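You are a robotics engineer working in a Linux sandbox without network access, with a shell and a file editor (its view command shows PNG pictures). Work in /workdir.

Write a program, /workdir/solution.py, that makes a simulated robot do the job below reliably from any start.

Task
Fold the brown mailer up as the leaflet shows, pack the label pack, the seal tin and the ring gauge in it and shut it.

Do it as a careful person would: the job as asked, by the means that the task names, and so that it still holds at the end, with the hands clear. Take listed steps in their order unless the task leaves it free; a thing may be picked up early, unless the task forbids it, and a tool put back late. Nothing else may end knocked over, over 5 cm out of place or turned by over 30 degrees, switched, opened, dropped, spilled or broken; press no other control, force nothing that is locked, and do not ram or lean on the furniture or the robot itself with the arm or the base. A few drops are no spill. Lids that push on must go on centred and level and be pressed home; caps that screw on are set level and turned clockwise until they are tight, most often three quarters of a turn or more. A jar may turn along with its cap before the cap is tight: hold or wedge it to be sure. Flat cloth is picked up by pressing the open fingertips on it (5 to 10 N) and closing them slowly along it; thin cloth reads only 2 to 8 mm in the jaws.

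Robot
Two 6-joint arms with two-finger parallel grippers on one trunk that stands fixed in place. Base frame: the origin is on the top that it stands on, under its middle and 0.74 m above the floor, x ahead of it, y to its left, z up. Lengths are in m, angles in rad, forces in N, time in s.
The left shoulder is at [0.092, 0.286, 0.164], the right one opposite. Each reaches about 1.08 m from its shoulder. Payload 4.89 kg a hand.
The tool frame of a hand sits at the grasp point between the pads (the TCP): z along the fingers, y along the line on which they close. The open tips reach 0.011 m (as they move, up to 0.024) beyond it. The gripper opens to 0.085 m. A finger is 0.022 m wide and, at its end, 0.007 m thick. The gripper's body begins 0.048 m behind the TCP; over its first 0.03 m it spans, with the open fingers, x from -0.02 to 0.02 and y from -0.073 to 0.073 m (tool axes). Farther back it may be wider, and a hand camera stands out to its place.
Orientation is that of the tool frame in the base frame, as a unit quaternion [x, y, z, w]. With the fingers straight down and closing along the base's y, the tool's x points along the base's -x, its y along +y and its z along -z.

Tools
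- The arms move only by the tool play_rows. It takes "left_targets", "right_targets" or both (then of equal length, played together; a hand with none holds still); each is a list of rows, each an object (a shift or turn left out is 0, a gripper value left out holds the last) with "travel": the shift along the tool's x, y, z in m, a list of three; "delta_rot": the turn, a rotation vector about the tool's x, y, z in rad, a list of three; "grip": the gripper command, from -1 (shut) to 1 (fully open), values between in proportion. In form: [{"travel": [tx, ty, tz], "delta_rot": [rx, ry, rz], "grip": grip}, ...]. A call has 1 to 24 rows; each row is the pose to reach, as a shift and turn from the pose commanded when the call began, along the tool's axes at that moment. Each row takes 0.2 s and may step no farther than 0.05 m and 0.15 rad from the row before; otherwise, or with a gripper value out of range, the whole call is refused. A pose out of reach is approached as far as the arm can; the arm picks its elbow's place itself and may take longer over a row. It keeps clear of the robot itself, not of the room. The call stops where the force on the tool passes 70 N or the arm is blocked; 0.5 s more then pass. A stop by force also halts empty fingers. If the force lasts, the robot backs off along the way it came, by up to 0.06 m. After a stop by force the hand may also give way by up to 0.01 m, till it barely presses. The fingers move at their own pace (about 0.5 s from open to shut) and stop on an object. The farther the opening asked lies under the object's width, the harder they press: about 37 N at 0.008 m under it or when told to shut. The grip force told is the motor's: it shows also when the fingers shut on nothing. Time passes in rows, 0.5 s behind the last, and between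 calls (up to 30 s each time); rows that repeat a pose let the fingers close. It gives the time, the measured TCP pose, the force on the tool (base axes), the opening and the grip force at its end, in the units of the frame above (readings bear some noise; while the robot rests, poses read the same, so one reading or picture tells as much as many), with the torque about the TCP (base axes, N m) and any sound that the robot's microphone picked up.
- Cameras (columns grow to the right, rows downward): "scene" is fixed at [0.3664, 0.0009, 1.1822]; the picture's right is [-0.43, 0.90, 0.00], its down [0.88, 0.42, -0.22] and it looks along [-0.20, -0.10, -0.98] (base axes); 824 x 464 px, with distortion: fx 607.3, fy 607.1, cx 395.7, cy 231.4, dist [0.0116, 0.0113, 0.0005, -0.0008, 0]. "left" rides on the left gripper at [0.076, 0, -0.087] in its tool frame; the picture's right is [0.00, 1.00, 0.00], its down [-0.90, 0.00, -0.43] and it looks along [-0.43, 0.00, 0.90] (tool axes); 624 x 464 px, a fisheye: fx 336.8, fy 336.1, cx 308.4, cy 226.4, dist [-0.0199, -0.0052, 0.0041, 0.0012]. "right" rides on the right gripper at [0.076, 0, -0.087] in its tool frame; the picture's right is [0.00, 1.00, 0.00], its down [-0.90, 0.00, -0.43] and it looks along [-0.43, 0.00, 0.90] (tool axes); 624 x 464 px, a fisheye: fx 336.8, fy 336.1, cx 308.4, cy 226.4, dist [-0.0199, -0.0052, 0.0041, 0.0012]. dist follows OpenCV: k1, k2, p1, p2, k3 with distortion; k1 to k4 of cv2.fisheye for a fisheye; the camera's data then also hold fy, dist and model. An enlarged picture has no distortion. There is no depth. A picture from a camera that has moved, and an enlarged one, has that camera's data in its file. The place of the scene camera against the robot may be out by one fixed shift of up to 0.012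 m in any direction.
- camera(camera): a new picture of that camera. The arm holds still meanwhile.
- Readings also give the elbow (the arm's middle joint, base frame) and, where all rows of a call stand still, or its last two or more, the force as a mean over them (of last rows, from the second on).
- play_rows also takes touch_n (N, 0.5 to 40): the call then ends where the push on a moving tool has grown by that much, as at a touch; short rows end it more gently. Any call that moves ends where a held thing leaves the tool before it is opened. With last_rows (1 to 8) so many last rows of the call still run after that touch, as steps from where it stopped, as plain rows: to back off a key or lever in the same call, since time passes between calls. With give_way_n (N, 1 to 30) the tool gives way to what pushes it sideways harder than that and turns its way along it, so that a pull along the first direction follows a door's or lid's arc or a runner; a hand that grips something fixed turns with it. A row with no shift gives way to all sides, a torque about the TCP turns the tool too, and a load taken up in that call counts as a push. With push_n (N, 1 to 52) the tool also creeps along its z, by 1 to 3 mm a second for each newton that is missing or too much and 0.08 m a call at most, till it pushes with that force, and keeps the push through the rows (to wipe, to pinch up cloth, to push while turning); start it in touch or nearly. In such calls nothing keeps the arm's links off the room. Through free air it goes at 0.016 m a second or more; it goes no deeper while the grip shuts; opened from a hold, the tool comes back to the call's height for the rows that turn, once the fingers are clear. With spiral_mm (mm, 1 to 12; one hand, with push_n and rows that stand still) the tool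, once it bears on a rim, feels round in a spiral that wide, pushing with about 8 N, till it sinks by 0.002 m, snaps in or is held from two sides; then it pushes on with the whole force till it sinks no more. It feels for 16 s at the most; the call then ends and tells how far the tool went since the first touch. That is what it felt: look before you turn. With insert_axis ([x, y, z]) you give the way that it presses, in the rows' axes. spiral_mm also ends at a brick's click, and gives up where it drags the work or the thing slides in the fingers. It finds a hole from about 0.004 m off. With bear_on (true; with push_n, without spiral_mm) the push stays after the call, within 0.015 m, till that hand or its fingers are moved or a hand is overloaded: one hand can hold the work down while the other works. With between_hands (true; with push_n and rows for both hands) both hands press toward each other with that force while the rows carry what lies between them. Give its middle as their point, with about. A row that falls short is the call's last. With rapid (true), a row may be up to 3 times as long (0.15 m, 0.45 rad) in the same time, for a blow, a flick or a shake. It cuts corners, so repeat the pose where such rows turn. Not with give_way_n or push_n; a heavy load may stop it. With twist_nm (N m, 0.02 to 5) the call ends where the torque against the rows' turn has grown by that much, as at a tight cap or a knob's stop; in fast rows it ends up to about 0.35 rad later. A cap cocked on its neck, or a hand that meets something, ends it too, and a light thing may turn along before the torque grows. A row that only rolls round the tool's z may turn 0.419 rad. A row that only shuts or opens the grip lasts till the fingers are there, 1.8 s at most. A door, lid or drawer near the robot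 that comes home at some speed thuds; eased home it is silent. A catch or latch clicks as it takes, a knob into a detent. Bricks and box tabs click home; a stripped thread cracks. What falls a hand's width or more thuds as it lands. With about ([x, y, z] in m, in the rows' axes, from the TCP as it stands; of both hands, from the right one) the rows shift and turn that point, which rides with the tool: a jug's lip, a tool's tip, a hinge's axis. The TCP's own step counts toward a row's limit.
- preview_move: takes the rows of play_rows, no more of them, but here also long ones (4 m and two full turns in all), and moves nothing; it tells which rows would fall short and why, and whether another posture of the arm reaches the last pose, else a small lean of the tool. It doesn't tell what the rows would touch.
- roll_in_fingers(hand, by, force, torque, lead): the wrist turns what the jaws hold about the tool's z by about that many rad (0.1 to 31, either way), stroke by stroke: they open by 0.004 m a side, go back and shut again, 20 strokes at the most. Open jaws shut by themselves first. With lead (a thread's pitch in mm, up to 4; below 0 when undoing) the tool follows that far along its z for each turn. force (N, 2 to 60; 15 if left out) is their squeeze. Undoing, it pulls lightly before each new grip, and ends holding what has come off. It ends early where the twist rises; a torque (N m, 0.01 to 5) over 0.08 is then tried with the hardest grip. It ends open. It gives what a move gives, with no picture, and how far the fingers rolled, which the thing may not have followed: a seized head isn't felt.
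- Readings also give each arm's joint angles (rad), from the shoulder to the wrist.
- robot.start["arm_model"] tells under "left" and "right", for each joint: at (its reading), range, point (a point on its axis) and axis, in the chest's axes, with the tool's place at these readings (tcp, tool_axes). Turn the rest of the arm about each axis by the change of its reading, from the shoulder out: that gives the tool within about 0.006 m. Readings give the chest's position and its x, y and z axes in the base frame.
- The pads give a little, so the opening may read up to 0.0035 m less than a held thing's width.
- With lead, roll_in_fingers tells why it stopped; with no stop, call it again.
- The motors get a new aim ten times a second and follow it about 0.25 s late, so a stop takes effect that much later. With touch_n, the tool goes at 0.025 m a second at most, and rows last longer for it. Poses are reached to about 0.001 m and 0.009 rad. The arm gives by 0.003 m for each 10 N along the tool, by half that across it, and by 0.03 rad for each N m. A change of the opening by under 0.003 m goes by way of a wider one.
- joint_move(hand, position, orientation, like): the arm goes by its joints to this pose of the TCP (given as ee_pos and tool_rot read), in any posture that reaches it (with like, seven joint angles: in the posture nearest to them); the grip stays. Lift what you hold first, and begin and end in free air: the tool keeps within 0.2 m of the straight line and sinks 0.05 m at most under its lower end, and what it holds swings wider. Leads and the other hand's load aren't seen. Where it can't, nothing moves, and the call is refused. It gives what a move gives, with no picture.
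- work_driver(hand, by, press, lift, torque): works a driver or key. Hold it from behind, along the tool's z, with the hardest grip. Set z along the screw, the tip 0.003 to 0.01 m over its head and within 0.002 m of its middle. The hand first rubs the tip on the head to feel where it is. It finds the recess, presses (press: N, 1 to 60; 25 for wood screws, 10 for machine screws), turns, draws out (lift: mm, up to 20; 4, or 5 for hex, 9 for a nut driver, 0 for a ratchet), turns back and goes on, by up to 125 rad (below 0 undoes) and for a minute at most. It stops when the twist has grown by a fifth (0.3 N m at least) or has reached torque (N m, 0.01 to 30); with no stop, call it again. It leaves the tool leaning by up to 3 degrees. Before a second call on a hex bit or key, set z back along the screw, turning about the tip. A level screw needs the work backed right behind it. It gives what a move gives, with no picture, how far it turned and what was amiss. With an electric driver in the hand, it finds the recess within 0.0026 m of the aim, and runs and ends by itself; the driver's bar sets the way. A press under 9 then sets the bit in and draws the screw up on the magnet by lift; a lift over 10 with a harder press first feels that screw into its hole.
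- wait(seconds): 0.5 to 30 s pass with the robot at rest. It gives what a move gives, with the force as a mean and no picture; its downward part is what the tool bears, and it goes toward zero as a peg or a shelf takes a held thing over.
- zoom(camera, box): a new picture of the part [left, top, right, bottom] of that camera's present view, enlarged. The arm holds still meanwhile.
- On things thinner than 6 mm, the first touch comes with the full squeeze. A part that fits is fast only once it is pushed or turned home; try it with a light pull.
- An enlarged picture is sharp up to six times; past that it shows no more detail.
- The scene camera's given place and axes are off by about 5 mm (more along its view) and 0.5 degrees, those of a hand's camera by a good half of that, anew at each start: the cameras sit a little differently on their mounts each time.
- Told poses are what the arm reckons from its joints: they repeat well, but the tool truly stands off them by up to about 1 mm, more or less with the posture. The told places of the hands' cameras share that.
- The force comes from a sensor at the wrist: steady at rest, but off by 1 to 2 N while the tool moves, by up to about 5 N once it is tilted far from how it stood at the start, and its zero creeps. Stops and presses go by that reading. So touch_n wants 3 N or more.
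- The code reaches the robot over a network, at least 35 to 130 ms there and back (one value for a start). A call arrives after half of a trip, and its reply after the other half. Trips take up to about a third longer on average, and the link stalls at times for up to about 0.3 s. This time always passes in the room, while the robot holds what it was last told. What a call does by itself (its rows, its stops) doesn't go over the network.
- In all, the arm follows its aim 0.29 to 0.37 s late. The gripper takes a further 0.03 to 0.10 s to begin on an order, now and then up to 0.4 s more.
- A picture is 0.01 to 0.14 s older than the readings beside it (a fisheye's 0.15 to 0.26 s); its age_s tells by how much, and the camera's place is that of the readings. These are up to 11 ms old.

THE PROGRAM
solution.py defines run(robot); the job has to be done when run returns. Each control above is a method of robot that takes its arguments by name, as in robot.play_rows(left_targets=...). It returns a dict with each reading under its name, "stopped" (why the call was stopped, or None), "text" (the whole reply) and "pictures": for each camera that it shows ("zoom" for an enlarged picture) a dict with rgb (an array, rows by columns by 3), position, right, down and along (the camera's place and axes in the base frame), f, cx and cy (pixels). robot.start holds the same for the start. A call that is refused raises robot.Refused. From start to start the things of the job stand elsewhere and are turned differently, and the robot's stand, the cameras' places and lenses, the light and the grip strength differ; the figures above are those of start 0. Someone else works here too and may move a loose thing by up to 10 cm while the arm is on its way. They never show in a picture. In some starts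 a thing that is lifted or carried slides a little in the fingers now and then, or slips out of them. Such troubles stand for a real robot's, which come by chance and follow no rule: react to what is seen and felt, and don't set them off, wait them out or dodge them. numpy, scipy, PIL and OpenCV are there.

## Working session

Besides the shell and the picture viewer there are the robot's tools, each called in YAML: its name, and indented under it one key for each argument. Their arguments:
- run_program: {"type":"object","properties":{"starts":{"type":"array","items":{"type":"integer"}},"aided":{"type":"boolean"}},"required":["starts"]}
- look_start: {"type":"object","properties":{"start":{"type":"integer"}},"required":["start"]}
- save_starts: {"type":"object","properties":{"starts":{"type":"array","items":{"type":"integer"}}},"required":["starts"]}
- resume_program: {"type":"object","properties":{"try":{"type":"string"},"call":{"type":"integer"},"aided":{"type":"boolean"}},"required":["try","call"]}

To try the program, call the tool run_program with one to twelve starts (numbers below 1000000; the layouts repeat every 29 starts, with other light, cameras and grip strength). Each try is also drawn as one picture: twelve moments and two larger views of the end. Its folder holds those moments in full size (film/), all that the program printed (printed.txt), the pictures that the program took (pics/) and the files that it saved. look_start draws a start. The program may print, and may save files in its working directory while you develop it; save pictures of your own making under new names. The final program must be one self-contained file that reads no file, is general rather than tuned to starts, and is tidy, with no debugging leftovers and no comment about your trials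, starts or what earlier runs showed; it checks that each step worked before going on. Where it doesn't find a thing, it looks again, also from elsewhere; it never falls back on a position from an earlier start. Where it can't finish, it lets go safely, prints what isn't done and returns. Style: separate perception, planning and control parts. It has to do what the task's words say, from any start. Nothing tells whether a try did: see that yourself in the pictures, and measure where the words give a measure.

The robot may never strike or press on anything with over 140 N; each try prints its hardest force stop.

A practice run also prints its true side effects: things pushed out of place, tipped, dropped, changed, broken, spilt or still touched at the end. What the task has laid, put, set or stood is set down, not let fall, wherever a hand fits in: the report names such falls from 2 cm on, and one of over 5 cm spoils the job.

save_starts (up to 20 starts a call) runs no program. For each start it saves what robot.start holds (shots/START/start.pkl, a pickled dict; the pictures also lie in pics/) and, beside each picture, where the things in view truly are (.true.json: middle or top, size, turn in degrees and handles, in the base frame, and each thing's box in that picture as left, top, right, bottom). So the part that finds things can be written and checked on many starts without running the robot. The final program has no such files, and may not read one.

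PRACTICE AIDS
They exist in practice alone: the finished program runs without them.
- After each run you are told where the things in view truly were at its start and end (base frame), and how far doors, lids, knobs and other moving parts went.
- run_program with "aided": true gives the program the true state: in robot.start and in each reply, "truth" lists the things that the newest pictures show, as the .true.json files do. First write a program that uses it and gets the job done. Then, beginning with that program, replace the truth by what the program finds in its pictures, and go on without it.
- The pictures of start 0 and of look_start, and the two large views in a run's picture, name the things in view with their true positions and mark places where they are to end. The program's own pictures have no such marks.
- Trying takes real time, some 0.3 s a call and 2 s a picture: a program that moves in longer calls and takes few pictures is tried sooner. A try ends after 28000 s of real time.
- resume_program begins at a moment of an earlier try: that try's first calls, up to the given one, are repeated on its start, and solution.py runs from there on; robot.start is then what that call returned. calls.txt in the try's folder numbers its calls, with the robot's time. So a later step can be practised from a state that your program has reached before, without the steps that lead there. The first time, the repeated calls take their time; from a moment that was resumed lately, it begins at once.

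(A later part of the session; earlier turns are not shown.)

View /workdir/runs/053_start72/film.png

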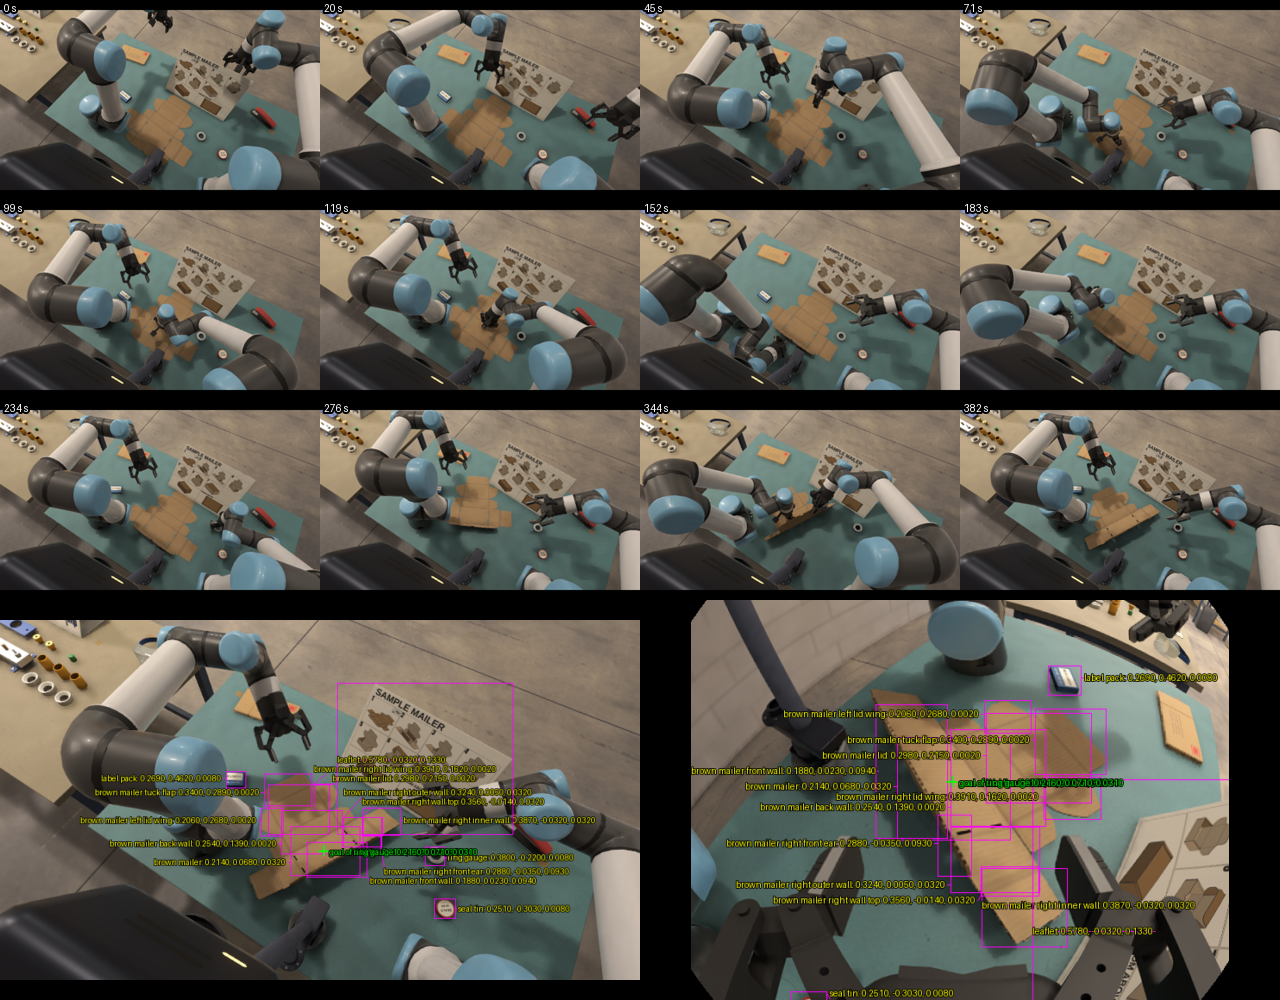

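```bash
cd /workdir; cut -c1-200 runs/053_start101/printed.txt | grep -v '^ *$' | grep -v 'see ' | head -70; sed -n 296,446p src/e_job.py
```

```text
28 48s places [241.   0.] F [-3,-2,-1] [2,0,-1] 
== 0 folding the front wall 28
folding the front wall: the card has no room
folding the front wall: the card has no room
36 63s station [190.  60.] -95 left F [-3,-2,-1] [2,0,-1] 
36 63s route [190.  60. -95.] F [-3,-2,-1] [2,0,-1] 
== 1 sliding the mailer 36
40 74s pressed F [-4,-3,16] [2,0,-1] 
41 77s dragged F [-1,-5,9] [2,-1,-1]  box [14 31  2] 1 0
  # 42 play_rows stopped in row 3 (left hand): the held thing left the tool; the commanded pose is now the measured one
49 88s after F [-2,-2,-1] [2,-1,-1] 
folding the front wall: the card has no room
53 90s station [190. 100.] -94 left F [-3,-2,-1] [2,-1,-1] 
53 90s route [190. 100. -94.] F [-3,-2,-1] [2,-1,-1] 
== 2 moving the label pack aside 53
58 102s grip left 52.0 F [-1,-2,5] [2,-1,-1] 
64 112s felt F [-1,-4,8] [2,0,-1] 
73 125s after F [-2,-2,-2] [2,0,-1] 
== 3 sliding the mailer 73
78 137s pressed F [-4,-3,17] [2,-1,-1] 
79 140s dragged F [3,0,8] [2,0,0]  box [-42   4   2] -2 0
  # 80 play_rows stopped in row 3 (left hand): the held thing left the tool; the commanded pose is now the measured one
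88 152s after F [-2,-1,-2] [2,-1,-1] 
100 174s table -0.6 F [-1,0,4] [5,-6,26] 
103 179s edge 5.3 F [-2,-13,2] [5,1,24] 
104 180s start F [-1,-10,0] [5,2,24] fw=28 box [-1  2  2] 0 0
105 182s drop F [0,0,0] [4,2,24] fw=7 box [-1  2  2] 0 0
107 185s edge 6.6 F [0,-12,2] [5,2,24]  box [-1  2  2] 0 0
108 187s lifted F [0,-6,2] [4,2,24] fw=56 box [-1  2  2] 0 0
117 208s after F [-3,-1,-1] [3,0,-1] fw=63 box [-1 -2  2] 0 0
== 4 folding the back wall 117
folding the back wall: the card has no room
folding the back wall: the card has no room
125 213s station [190. 100.] -30 right F [-3,-2,-1] [3,-1,-1]  box [-1 -2  2] 0 0
125 213s route [170. 200. -60.] [190. 100. -30.] F [-3,-2,-1] [3,-1,-1]  box [-1 -2  2] 0 0
== 5 moving the label pack aside 125
130 233s grip left 52.0 F [-1,-2,4] [3,-1,-1]  box [-1 -2  2] 0 0
  # 131 play_rows stopped in row 3 (left hand): the held thing left the tool; the commanded pose is now the measured one
a thing slipped out of the left hand
146 264s grip left 52.0 F [-1,-3,5] [2,-1,-1]  box [-1 -2  2] 0 0
151 272s felt F [-1,-3,6] [3,-1,-1]  box [-1 -2  2] 0 0
160 284s after F [-3,-1,-1] [2,-1,-1]  box [-1 -2  2] 0 0
== 6 sliding the mailer 160
166 302s slid F [0,0,0] [0,1,0] fw=61 box [-1  0  3] 0 1
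175 320s after F [-3,1,-1] [2,-2,-1] 
== 7 sliding the mailer 175
179 330s slid F [-2,2,-1] [0,-2,-1] 
187 340s after F [-2,2,-1] [1,-2,-1] 
191 348s slid F [-2,2,-1] [2,-1,-1]  box [-2  1  2] 0 0
197 365s tipped 2.9 F [-7,-1,25] [4,-1,-1] fw=41 bw=65 box [-1 34 53] 0 65
  # 200 play_rows left hand out of reach, approached as far as the arm can: row 2 (row 2: the arm would meet the robot's body; short by 0.015 m and 0.0 rad)
folding the back wall: the left arm fell short of its way
221 400s after F [-2,2,-1] [1,-3,-1] fw=50 bw=31 box [-1  8 31] 0 31
Giving up: the mailer is not seen lying on the table as it should. Not done: fold the mailer up; pack the label pack; pack the seal tin; pack the ring gauge; shut the mailer
MB 213 cpu 61
BRIEF 3:ftfwx4 5:mtlpax2 7:ftbwx3 last 7 sliding the mailer
                    [key(a) for a in np.linspace(top, rest, 5)[1:]] + [key(rest - 5, 12)], stay, 0, sway)
        world.angles[crease] = rest

    # ---- folding ----

    def start_front(self, worker, top=135):
        world, arms, holder, crease = self.world, self.arms, OTHER[worker], 'front wall'
        sign = world.sign(worker)
        self.check_card(world.sweep(crease, (15, 30, 45, 60, 90)))
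        if not self.holds(holder, 'floor'):
            self.hold(holder, plan_hold(holder, (0, 25), (-15 * sign, 25), world.sweep(crease, (0, top))), 'floor')
        self.look()
        if not self.holding:
            raise Failed('the mailer has been moved')
        spot, folds = (30 * sign, -106), (0, 8, 18, 28, 38, 48, 60)
        lift = lift_keys(world, crease, (spot[0], -123), (0, -1), folds)
        push = [push_key(world, crease, a, spot) for a in np.linspace(72, top, 6)]
        back = [push_key(world, crease, a, spot, gap) for a, gap in ((110, 0), (90, 0), (72, 0), (62, 12))]
        poses = plan_stroke(world, worker, lift + push + back)[1]
        overhangs = min(apply(world.box, (spot[0] + x, -123, 0))[0] for x in (-13, 13)) > world.table_edge + 8
        self.lift_edge(worker, poses[:len(lift)], folds, world.along((0, 1, 0)), overhangs)
        arms.move(worker, poses[len(lift):], 55)
        world.angles[crease] = rest_angle(top, held=False)
        self.let_go()

    def start_back(self, worker, tilt=66):
        """Slide the mailer to its place and start the back crease: one hand keeps the back wall flat
        while the other tips the floor up."""
        world, arms, holder = self.world, self.arms, OTHER[worker]
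        there = world.imagine(self.place)
        front, rest, sign = world.angles['front wall'], rest_angle(tilt), there.sign(worker)
        self.check_card(there.sweep('back wall', np.linspace(8, OVERFOLD, 24)))
        self.let_go()
        poses = self.take_front(worker, (60, 45), [there.tipped('back wall', a, {'front wall': front - 0.3 * a})
                                                   for a in np.linspace(0, tilt, 7)])
        at = plan_hold(holder, (-55 * sign, 104), (-20 * sign, 10), [world.passing(worker, poses)], True)
        self.hold(holder, at, 'back')
        self.lead(worker, poses[1:])
        arms.wait(4); self.log('tipped', world.opening[worker])
        self.lead(worker, poses[-2:2:-1])
        self.let_go()
        arms.nudge(holder, world.along((-130 * sign, 0, 100)), 120)
        self.lead(worker, poses[2::-1]); self.log('down')
        world.angles['back wall'] = rest - 3
        beside = world.passing(worker, [poses[0], shifted(poses[0], -68 * poses[0][:3, 2])])
        self.hold_side(holder, beside.sweep('back wall', (rest, 90, 120, OVERFOLD)), True)
        self.unpinch(worker)

    def overfold_back(self, worker):
        world, crease = self.world, 'back wall'
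        start, sign = world.angles[crease], world.sign(worker)
        self.check_card(world.sweep(crease, np.linspace(start, OVERFOLD, 20)))
        self.hold_side(OTHER[worker], world.sweep(crease, (start, 90, 120, OVERFOLD)))

        def at_edge(angle, gap=0.0, overlap=16):
            return edge_key(world, crease, angle, (99 * sign, 223), gap, overlap)

        def on_face(angle, x, y, gap=0.0):
            return push_key(world, crease, angle, (x * sign, y), gap)
        self.stroke(worker, at_edge(start, 18, 32),
                    [at_edge(a, 0, overlap) for a, overlap in zip(np.linspace(start, 92, 6), (26, 20, 16, 16, 16, 16))]
                    + [on_face(104, 85, 195), on_face(116, 60, 145), on_face(127, 40, 112), on_face(137, 40, 113)],
                    [on_face(135, 40, 110), on_face(115, 50, 125), on_face(100, 60, 150), on_face(84, 70, 180, 14)],
                    10, 10)
        world.angles[crease] = rest_angle(OVERFOLD)

    def overfold_front(self, worker):
        world, crease = self.world, 'front wall'
        start, spot = world.angles[crease], (20 * world.sign(worker), -110)
        self.hold_side(OTHER[worker], world.sweep(crease, (start, OVERFOLD)))
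        self.stroke(worker, push_key(world, crease, start - 4, spot, 12),
                    [push_key(world, crease, a, spot) for a in np.linspace(start, 137, 8)],
                    [push_key(world, crease, a, spot, gap)
                     for a, gap in ((135, 0), (118, 0), (100, 0), (82, 0), (78, 12))], 10, 10)
        world.angles[crease] = rest_angle(OVERFOLD)

    def slide(self, hand):
        self.holds(OTHER[hand], 'side')
        self.take_front(hand, (30, 45))
        self.unpinch(hand)

    def drag(self, hand):
        """Pull the flat blank some way to its place under the open fingertips, which it follows only in part."""
        world, arms = self.world, self.arms
        goal = between(world.box, self.place, min(1, 55 / way_length(world.box, self.place)))
        start, end = plan_drag(world, hand, goal)
        self.make_room(hand, [start, end])
        self.press_on(hand, start, MAX_OPENING, 16); self.log('pressed')
        arms.move(hand, [shifted(end, arms.aim[hand][:3, 3] - start[:3, 3])], 35, stay=1); self.log('dragged')
        world.box = goal
        arms.nudge(hand, 25 * UP, 50)

    def fold_ear(self, worker, end):
        """The push ends low on the ear, where it bends the ear's wall out least."""
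        world, y = self.world, 1 if end == 'back' else -1
        self.hold_side(OTHER[worker], [world])
        self.overfold(worker, f'{world.side(worker)} {end} ear',
                      lambda angle: (131 * world.sign(worker), y * np.interp(angle, (40, 90), (80, 69))), 154, 6,
                      (84, 91) if end == 'back' else ())

    def start_side(self, hand, tilt=56):
        """Start the crease of the far side wall by tipping the box sideways on it."""
        world, arms = self.world, self.arms
        self.holds(hand, None)
        crease, tilts = f'{world.side(OTHER[hand])} outer wall', np.linspace(0, tilt, 6)
        upright = world.imagine(self.place, {'front wall': 89})
        poses = self.take_front(hand, (-45, -30, 30, 45), [upright.tipped(crease, a) for a in tilts])
        poses = [shifted(at, UP * a / 18) for at, a in zip(poses, tilts)]
        self.lead(hand, poses)
        arms.wait(4); self.log('tipped', world.opening[hand])
        self.lead(hand, poses[-2::-1])
        world.angles.update({'front wall': 86, crease: rest_angle(tilt) - 4})
        self.unpinch(hand)

    def roll_side(self, worker):
        """Roll a side wall over its ears, while the other hand keeps the back wall upright."""
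        world, arms, holder = self.world, self.arms, OTHER[worker]
        upright = world.imagine(angles={'back wall': 91, 'lid': 0, 'tuck flap': 0})
        keys = roll_keys(upright, world.side(worker))
        poses = plan_stroke(upright, worker, keys, False, [95])[1]
        held, found = plan_pinch(holder, 'tuck flap', [upright.passing(worker, poses), world], (0, 20, 40))
        self.pinch(holder, [found, held], 76)
        arms.move(holder, [between(found, held, 0.5), held], 40, stay=1)
        world.angles.update(upright.angles); self.log('upright')
        arms.travel(worker, poses[0], keys[0].opening)
        stops = [(at, key.opening) for at, key in zip(poses, keys)]
        arms.move(worker, stops[1:-5], 45); self.log('rolling')
        self.pinching.add(worker)
        arms.move(worker, stops[-5:], 30, stay=1); self.log('rolled')
        world.angles.update(keys[-1].angles)
        self.drive_home(worker)
        self.unpinch(holder)

    def drive_home(self, hand):
        """Squeeze a rolled wall, which brings its tabs over the slots, and press it down till both click."""
        world, arms = self.world, self.arms
        arms.grip(hand, 0); self.log('pinch', world.opening[hand])
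        if world.opening[hand] > 13:
            arms.nudge(hand, 5 * UP, 8, stay=2); self.log('up', world.opening[hand])
        if not 7 < world.opening[hand] < 13:
            raise Failed('the side wall is not rolled over')
        self.rolled.add(hand)
        for newtons, most in ((20, 20), (30, 10), (38, 8), (46, 8), (54, 8)):
            if arms.clicks >= 2 or arms.press(hand, -UP, newtons, np.zeros(3), most) is None:
                break
            self.log('down')
        self.unpinch(hand)

    def seat_side(self, hand):
        """Take a wall that is rolled but not locked once more."""
        keys = roll_keys(self.world, self.world.side(hand))[-1:]
```

```bash
cd /workdir; cat src/a_model.py
```

```text
"""Fold the mailer, pack the three things in it and shut it.

Lengths are in mm and angles in degrees, except for joint angles and at the robot's interface.
The box frame lies under the middle of the mailer's floor: X to the box's right, Y towards the lid.
The parts of this file: models, perception, planning, control, the job.
"""
import contextlib
import copy
import functools
import itertools
import re
from collections import namedtuple

import cv2
import numpy as np
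from scipy.optimize import least_squares
from scipy.sparse.csgraph import dijkstra
from scipy.spatial.transform import Rotation

# ======================================================================================
# Models: frames, the card, the arms
# ======================================================================================

HANDS = ('left', 'right')
OTHER = {'left': 'right', 'right': 'left'}
SIDES = {'left': -1, 'right': 1}
UP = np.array([0.0, 0.0, 1.0])


class Failed(Exception):
    """A step could not be planned or did not work."""


class Blocked(Failed):
    """There is no room for an arm or the card to get where it should."""


class Slipped(Failed):
    """A thing is not in the fingers."""


def pose(rotation=np.eye(3), position=(0, 0, 0)):
    """4x4 frame(s) from rotation(s) and position(s)."""
    rotation, position = np.asarray(rotation, float), np.asarray(position, float)
    frame = np.zeros(np.broadcast_shapes(rotation.shape[:-2], position.shape[:-1]) + (4, 4))
    frame[..., :3, :3], frame[..., :3, 3], frame[..., 3, 3] = rotation, position, 1
    return frame


def turn(axis, angle):
    return Rotation.from_rotvec(np.radians(angle) * np.asarray(axis, float)).as_matrix()


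def turn_about(point, axis, angle):
    spin = turn(axis, angle)
    return pose(spin, point - spin @ np.asarray(point, float))


def flat_pose(x, y, yaw):
    return pose(turn(UP, yaw), (x, y, 0))


def yaw_of(frame):
    return np.degrees(np.arctan2(frame[1, 0], frame[0, 0]))


def apply(frame, points):
    return np.asarray(points, float) @ frame[:3, :3].T + frame[:3, 3]


def shifted(frame, by):
    return pose(frame[..., :3, :3], frame[..., :3, 3] + by)


def apart(a, b):
    """Distance and angle (rad) between two frames."""
    return np.linalg.norm(a[:3, 3] - b[:3, 3]), Rotation.from_matrix(a[:3, :3].T @ b[:3, :3]).magnitude()


def way_length(a, b):
    """About how far the blank's ends move between two of its places."""
    return np.dot(apart(a, b), (1, 130))


def between(a, b, share):
    spin = Rotation.from_matrix(a[:3, :3].T @ b[:3, :3]).as_rotvec()
    return pose(a[:3, :3] @ Rotation.from_rotvec(spin * share).as_matrix(),
                a[:3, 3] + (b[:3, 3] - a[:3, 3]) * share)


# ---- the card ----

CARD = 3.0
Panel = namedtuple('Panel', 'parent out hinge outline')  # out: from the hinge to the free edge


def rectangle(x0, x1, y0, y1):
    return [(x0, y0), (x1, y0), (x1, y1), (x0, y1)]


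def cut_panels():
    """The blank as it lies flat, each panel after its parent."""
    panels = {
        'floor': (None, (0, 0), 0, rectangle(-93.3, 93.3, -56.5, 56.5)),
        'front wall': ('floor', (0, -1), 56.5, rectangle(-90, 90, -123, -56.5)),
        'back wall': ('floor', (0, 1), 56.5, rectangle(-90, 90, 56.5, 123.5)),
        'lid': ('back wall', (0, 1), 123.5, rectangle(-82, 82, 123.5, 233)),
        'tuck flap': ('lid', (0, 1), 233, [(-77, 233), (77, 233), (77, 273), (71.1, 287.1), (57, 293),
                                           (-57, 293), (-71.1, 287.1), (-77, 273)]),
    }
    ear = np.array([(90, 59.5), (141.5, 59.5), (141.5, 105), (118, 119), (90, 121)])
    wing = [(82, 126), (104, 131), (122, 143), (134, 158), (139.5, 172), (139.5, 205), (82, 226)]
    for side, sign in SIDES.items():
        for name, parent, hinge, outline in (
                ('front ear', 'front wall', 90, ear * (1, -1)),
                ('back ear', 'back wall', 90, ear),
                ('lid wing', 'lid', 82, wing),
                ('outer wall', 'floor', 93.3, rectangle(93.3, 160.3, -57.5, 57.5)),
                ('wall top', f'{side} outer wall', 160.3, rectangle(160.3, 167.1, -54, 54)),
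                ('inner wall', f'{side} wall top', 167.1, rectangle(167.1, 231, -51, 51))):
            panels[f'{side} {name}'] = (parent, (sign, 0), hinge, np.array(outline) * (sign, 1))
    return {name: Panel(parent, np.array([*out, 0.0]), hinge, np.array(outline, float))
            for name, (parent, out, hinge, outline) in panels.items()}


def edge_lines(outline):
    """Outward normals and offsets of a convex outline's edges."""
    run = np.roll(outline, -1, 0) - outline
    normals = run[:, ::-1] * (1, -1) / np.linalg.norm(run, axis=1)[:, None]
    normals *= np.sign(((outline - outline.mean(0)) * normals).sum(1))[:, None]
    return normals, (normals * outline).sum(1)


PANELS = cut_panels()
EDGES = {name: edge_lines(panel.outline) for name, panel in PANELS.items()}


def family(crease):
    """A panel and all that hangs on it."""
    names = [crease]
    for name, panel in PANELS.items():
        if panel.parent in names:
            names.append(name)
    return tuple(names)


@functools.lru_cache(maxsize=2000)
def folded(name, angle):
    panel = PANELS[name]
    return turn_about(panel.out * panel.hinge + UP * CARD / 2, np.cross(panel.out, UP), angle)


def panel_frames(angles):
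    """For each panel, the frame that takes its points on the flat blank to the box frame."""
    frames = {'floor': np.eye(4)}
    for name, panel in PANELS.items():
        if panel.parent:
            frames[name] = frames[panel.parent] @ folded(name, angles.get(name, 0))
    return frames


def rest_angle(fold, held=True):
    """Where a crease springs back to from this fold, at once or after being held."""
    return max(0.0, (0.63 if held else 0.53) * (fold - 8))


# ---- the things to pack ----

SIZES = {'label pack': (85, 52), 'seal tin': (52, 52), 'ring gauge': (53, 53)}
THING_HEIGHT = 16.0


def thing_spheres(name):
    """A thing as spheres in its own frame, which lies under its middle with x along its length."""
    length, width = SIZES[name]
    if length == width:
        rim = np.exp(1j * np.radians(np.arange(0, 360, 30))) * (width / 2 - 7)
        spots = zip(rim.real, rim.imag)
    else:
        spots = itertools.product(np.linspace(-1, 1, 7) * (length / 2 - 7), np.linspace(-1, 1, 4) * (width / 2 - 7))
    return np.array([(x, y, THING_HEIGHT / 2, THING_HEIGHT / 2) for x, y in spots])


# ---- the arms: the right one is the mirror image of the left ----

SHOULDER = np.array([60.0, 420.0, 164.0])
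JOINT_LOW = np.array([-2.967, -1.658, 0.035, -1.152, -2.967, -3.054])
JOINT_HIGH = np.array([2.967, 1.955, 2.862, 4.765, 2.967, 3.054])
UPPER_ARM, FOREARM, WRIST_DROP, WRIST_OFFSET, TOOL_LENGTH = 425.0, 392.0, 100.0, 134.0, 242.0
MIRROR = {'left': np.array([1.0, 1, 1]), 'right': np.array([1.0, -1, 1])}
FOOT_ROOM = 106.0  # the robot lets no hand come nearer than this to the axis of an arm's foot
MAX_OPENING = 85.0
CAMERA_MOUNT = pose(turn((0, 1, 0), -25.5) @ turn(UP, 90), (76, 0, -87))  # axes: right, down, along


def arm_points(hand, joints):
    """Joint places and link directions for rows of joint angles."""
    q = np.atleast_2d(joints).T[..., None]
    out = np.cos(q[0]) * (1, 0, 0) - np.sin(q[0]) * (0, 1, 0)
    side = np.cross(UP, out)
    upper = np.sin(q[1]) * out + np.cos(q[1]) * UP
    fore = np.sin(q[1] + q[2]) * out + np.cos(q[1] + q[2]) * UP
    drop = np.cos(q[1] + q[2] - q[3]) * out - np.sin(q[1] + q[2] - q[3]) * UP
    z = -np.cos(q[4]) * side - np.sin(q[4]) * np.cross(drop, side)
    x = -np.cos(q[5]) * drop + np.sin(q[5]) * np.cross(z, drop)
    elbow = SHOULDER + UPPER_ARM * upper - 7 * side
    wrist1 = elbow + FOREARM * fore
    wrist2 = wrist1 - (WRIST_OFFSET - 7) * side
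    wrist3 = wrist2 + WRIST_DROP * drop
    points = dict(base=SHOULDER + 0 * side, side=side, upper=upper, fore=fore, drop=drop, z=z, x=x,
                  shoulder=SHOULDER - 138 * side, elbow=elbow, wrist1=wrist1, wrist2=wrist2,
                  wrist3=wrist3, tcp=wrist3 + TOOL_LENGTH * z)
    points = {name: value * MIRROR[hand] for name, value in points.items()}
    points['y'] = np.cross(points['z'], points['x'])
    return points


def tool_poses(hand, joints):
    p = arm_points(hand, joints)
    return pose(np.stack([p['x'], p['y'], p['z']], -1), p['tcp'])


def joints_for(hand, poses):
    """Elbow-up joint angles for tool poses, and their distance from the joint limits (< 0: none)."""
    poses = np.reshape(poses, (-1, 4, 4))
    x, z, tcp = (poses[:, :3, i] * MIRROR[hand] for i in (0, 2, 3))
    wrist = tcp - TOOL_LENGTH * z - SHOULDER
    radius = np.hypot(wrist[:, 0], wrist[:, 1])
    pan = -np.arctan2(wrist[:, 1], wrist[:, 0]) - np.arcsin(np.clip(WRIST_OFFSET / radius, -1, 1))
    pan = (pan + np.pi) % (2 * np.pi) - np.pi
    out = np.stack([np.cos(pan), -np.sin(pan), 0 * pan], 1)
    side = np.cross(UP, out)
    swing = np.arccos(np.clip(-(z * side).sum(1), -0.9999, 0.9999))
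    drop = np.cross(z, side) / np.sin(swing)[:, None]
    reach = wrist - WRIST_DROP * drop
    ahead, above = (reach * out).sum(1), reach[:, 2]
    cosine = (ahead ** 2 + above ** 2 - UPPER_ARM ** 2 - FOREARM ** 2) / (2 * UPPER_ARM * FOREARM)
    elbow = np.arccos(np.clip(cosine, -1, 1))
    lift = np.arctan2(ahead, above) - np.arctan2(FOREARM * np.sin(elbow), UPPER_ARM + FOREARM * np.cos(elbow))
    pitch = (lift + elbow - np.arctan2(-drop[:, 2], (drop * out).sum(1)) + 1.335) % (2 * np.pi) - 1.335
    roll = np.arctan2((x * np.cross(z, drop)).sum(1), -(x * drop).sum(1))
    joints = np.stack([pan, lift, elbow, pitch, swing, roll], 1)
    room = np.minimum(joints - JOINT_LOW, JOINT_HIGH - joints).min(1)
    room = np.minimum(room, np.sin(swing) - 0.25)
    return joints, np.where((radius > WRIST_OFFSET + 5) & (abs(cosine) < 1), room, -1)


def arm_capsules(p, opening=0.0):
    """The links as capsules (starts, ends, radii), from the base to the hand."""
    side, x, y, z, tcp = p['side'], p['x'], p['y'], p['z'], p['tcp']
    starts, ends, radii = zip(
        (p['base'] - 100 * UP, p['base'] + 20 * UP, 60),
        (p['shoulder'] - 20 * side, p['shoulder'] + 100 * side, 60),
        (p['shoulder'], p['shoulder'] + 400 * p['upper'], 50),
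        (p['elbow'] - 140 * side, p['elbow'] - 20 * side, 55),
        (p['elbow'] + 10 * p['fore'], p['wrist1'], 38),
        (p['wrist1'] + 20 * side, p['wrist1'] - 120 * side, 40),
        (p['wrist2'] - 10 * p['drop'], p['wrist2'] + 110 * p['drop'], 40),
        (p['wrist3'] - 20 * z, p['wrist3'] + 80 * z, 40),
        (tcp - 150 * z, tcp - 100 * z, 40),
        (tcp - 65 * z - 45 * y, tcp - 65 * z + 45 * y, 20),
        (tcp - 40 * z, tcp + 12 * z, 13),
        (tcp - 100 * z + 76 * x, tcp - 115 * z + 40 * x, 18),
        (tcp - 98 * z - 40 * x, tcp - 110 * z - 40 * x, 20),
        *((tcp - 40 * z + 0.7 * spread * y, tcp + 5 * z + 0.5 * spread * y, 13) for spread in (-opening, opening)))
    return np.stack(starts, 1), np.stack(ends, 1), np.array(radii, float)


MAST = (np.array([[(0, 0, -20), (-70, 0, 95), (-3, 0, 100), (-68, 0, 400.0)]]),
        np.array([[(0, 0, 30), (45, 0, 95), (-68, 0, 400), (-170, 0, 760.0)]]), np.array([50, 30, 20, 20.0]))
NO_BRACKET = [0, 2, 3]
OWN_PAIRS = np.array([(i, j) for i in range(5) for j in range(i + 4, 13)]).T


def tip_reach(opening):
    """How far the fingertips stand beyond the TCP."""
    return np.sqrt(57.15 ** 2 - (opening / 2 - 5) ** 2) - 32.8


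def hand_spheres(opening):
    """The hand as spheres in the tool frame: rows of x, y, z, radius."""
    half, tip = opening / 2, tip_reach(opening)
    inner = np.array([half + 7.7, tip - 44.3])
    outer = inner + (17.9, -6.5)
    swing = np.arccos((half - 5) / 57.15) - 0.855
    knuckle = (30.6, -83.5) + 31.7 * np.array([np.cos(swing - 0.12), np.sin(swing - 0.12)])
    finger = [(x, half + 3.5, tip - depth, 4.5) for x in (-6.5, 0, 6.5) for depth in (4.5, 13, 22, 32)]
    finger += [(0, half + 7, tip - depth, 6.5) for depth in (13, 23, 33)]
    finger += [(x, *point, 7) for x in (-6.5, 6.5) for point in np.linspace(outer, knuckle, 4)]
    finger += [(x, *point, 7) for x in (-12, 12) for point in np.linspace(inner, (12.7, -77), 4)]
    finger += [(0, *(inner + outer) / 2 + (0, 5), 9), (0, *(knuckle + (30.6, -83.5)) / 2, 12)]
    body = [(0, y, -84, 20) for y in (-20, 0, 20)] + [(0, 0, z, 39) for z in (-118, -150, -185, -220, -255)]
    body += [(78, y, -97, 16) for y in (-8, 8)] + [(50, 0, -112, 16), (-39, 0, -98, 19), (-39, 0, -120, 19)]
    return np.vstack([finger, np.array(finger) * (1, -1, 1, 1), body])


SHUT_TIP = np.array([(x * a, y * b, z) for x, y, z in ((11, 5.7, 24), (7, 12.7, 17.7))
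                     for a in (-1, 1) for b in (-1, 1)])


def capsule_spheres(starts, ends, radii):
    return np.vstack([np.linspace((*start, radius), (*end, radius), int(np.linalg.norm(end - start) / 20) + 2)
                      for start, end, radius in zip(starts, ends, radii)])


# Spheres in the base frame: the arms' feet; and all that raised card must keep out of, which is these,
# the mast with its flat bracket, and the room through which the shoulders swing as the arms work on the mailer.
FEET = np.array([(*SHOULDER[:2] * MIRROR[hand][:2], z, 78 if z < 50 else 62)
                 for hand in HANDS for z in (10, 70, 110, 150, 190)])
KEEP_OUT = np.vstack([FEET, capsule_spheres(MAST[0][0, NO_BRACKET], MAST[1][0, NO_BRACKET], MAST[2][NO_BRACKET]),
                      [(x, y, 95, 10) for x in range(-80, 56, 15) for y in (-14, 0, 14)],
                      [(*(SHOULDER + turn(UP, pan) @ (138, 0, 0)) * MIRROR[hand], 62)
                       for hand in HANDS for pan in range(180, 251, 14)]])


def robot_spheres(world):
    """The whole robot, with what it carries, as spheres in the base frame."""
    spheres = [FEET, capsule_spheres(MAST[0][0], MAST[1][0], MAST[2])]
    for hand in HANDS:
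        starts, ends, radii = arm_capsules(arm_points(hand, world.joints[hand]))
        own, tool = world.hand_with_load(hand, world.opening[hand]), tool_poses(hand, world.joints[hand])[0]
        spheres += [capsule_spheres(starts[0, :8], ends[0, :8], radii[:8] + 6),
                    np.column_stack([apply(tool, own[:, :3]), own[:, 3] + 2])]
    return np.vstack(spheres)


class World:
    """What the program believes: the box, the table's edge, loose things and the arms."""

    def __init__(self):
        self.box = None
        self.angles = dict.fromkeys(PANELS, 0.0)
        self.locked = set()
        self.table_edge = np.inf           # the x at which the free table ends
        self.walled = False                # whether it ends there because the leaflet stands on it
        self.table_ends = -np.inf, np.inf  # the y at which it ends on either side
        self.things = {}
        self.loads = {}
        self.joints = {}
        self.opening = {}

    def imagine(self, box=None, angles=(), joints=()):
        """A copy with another place of the box, other creases or other (rows of) joint angles."""
        other = copy.copy(self)
        other.box = self.box if box is None else box
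        other.angles, other.joints = {**self.angles, **dict(angles)}, {**self.joints, **dict(joints)}
        return other

    def tipped(self, crease, angle, angles=()):
        """A copy in which a panel still lies flat, and the floor is tipped up about the crease to it."""
        return self.imagine(self.box @ folded(crease, -angle), {crease: angle, **dict(angles)})

    def sliding(self, place):
        """Copies along the box's straight way to a place, from here on."""
        shares = np.linspace(0, 1, int(way_length(self.box, place) / 45) + 2)
        return [self.imagine(between(self.box, place, share)) for share in shares]

    def sweep(self, crease, angles):
        return [self.imagine(angles={crease: angle}) for angle in angles]

    def passing(self, hand, poses):
        """A copy in which an arm fills all the room that it takes on its way through some poses."""
        return self.imagine(joints={hand: joints_for(hand, np.array(poses))[0]})

    def along(self, direction):
        """A direction of the box frame in the base frame."""
        return self.box[:3, :3] @ np.asarray(direction, float)

    def sign(self, hand):
        """+1 for the arm on the box's right, -1 for the other."""
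        return 1 if self.box[1, 0] * MIRROR[hand][1] > 0 else -1

    def side(self, hand):
        return 'right' if self.sign(hand) > 0 else 'left'

    def hand_with_load(self, hand, opening):
        return np.vstack([hand_spheres(opening), self.loads.get(hand, np.zeros((0, 4)))])

    def is_inside(self, at):
        return all(abs(apply(np.linalg.inv(self.box), at[:3, 3])) < (85, 55, 55))

    def is_packed(self, name):
        return name in self.things and self.is_inside(self.things[name])

    def frame(self, panel):
        return self.box @ panel_frames(self.angles)[panel]

    def put_box(self, box):
        """Give the box another place, and with it what is packed."""
        move = box @ np.linalg.inv(self.box)
        self.things = {name: move @ at if self.is_packed(name) else at for name, at in self.things.items()}
        self.box = box

    def from_leaflet(self, points):
        """How far points are from the room that is left to the leaflet, which leans back."""
        if not self.walled:
            return np.full(points.shape[:-1], np.inf)
        return np.maximum(0.89 * (self.table_edge + points[..., 2] / 2 - points[..., 0]), points[..., 2] - 275)
```

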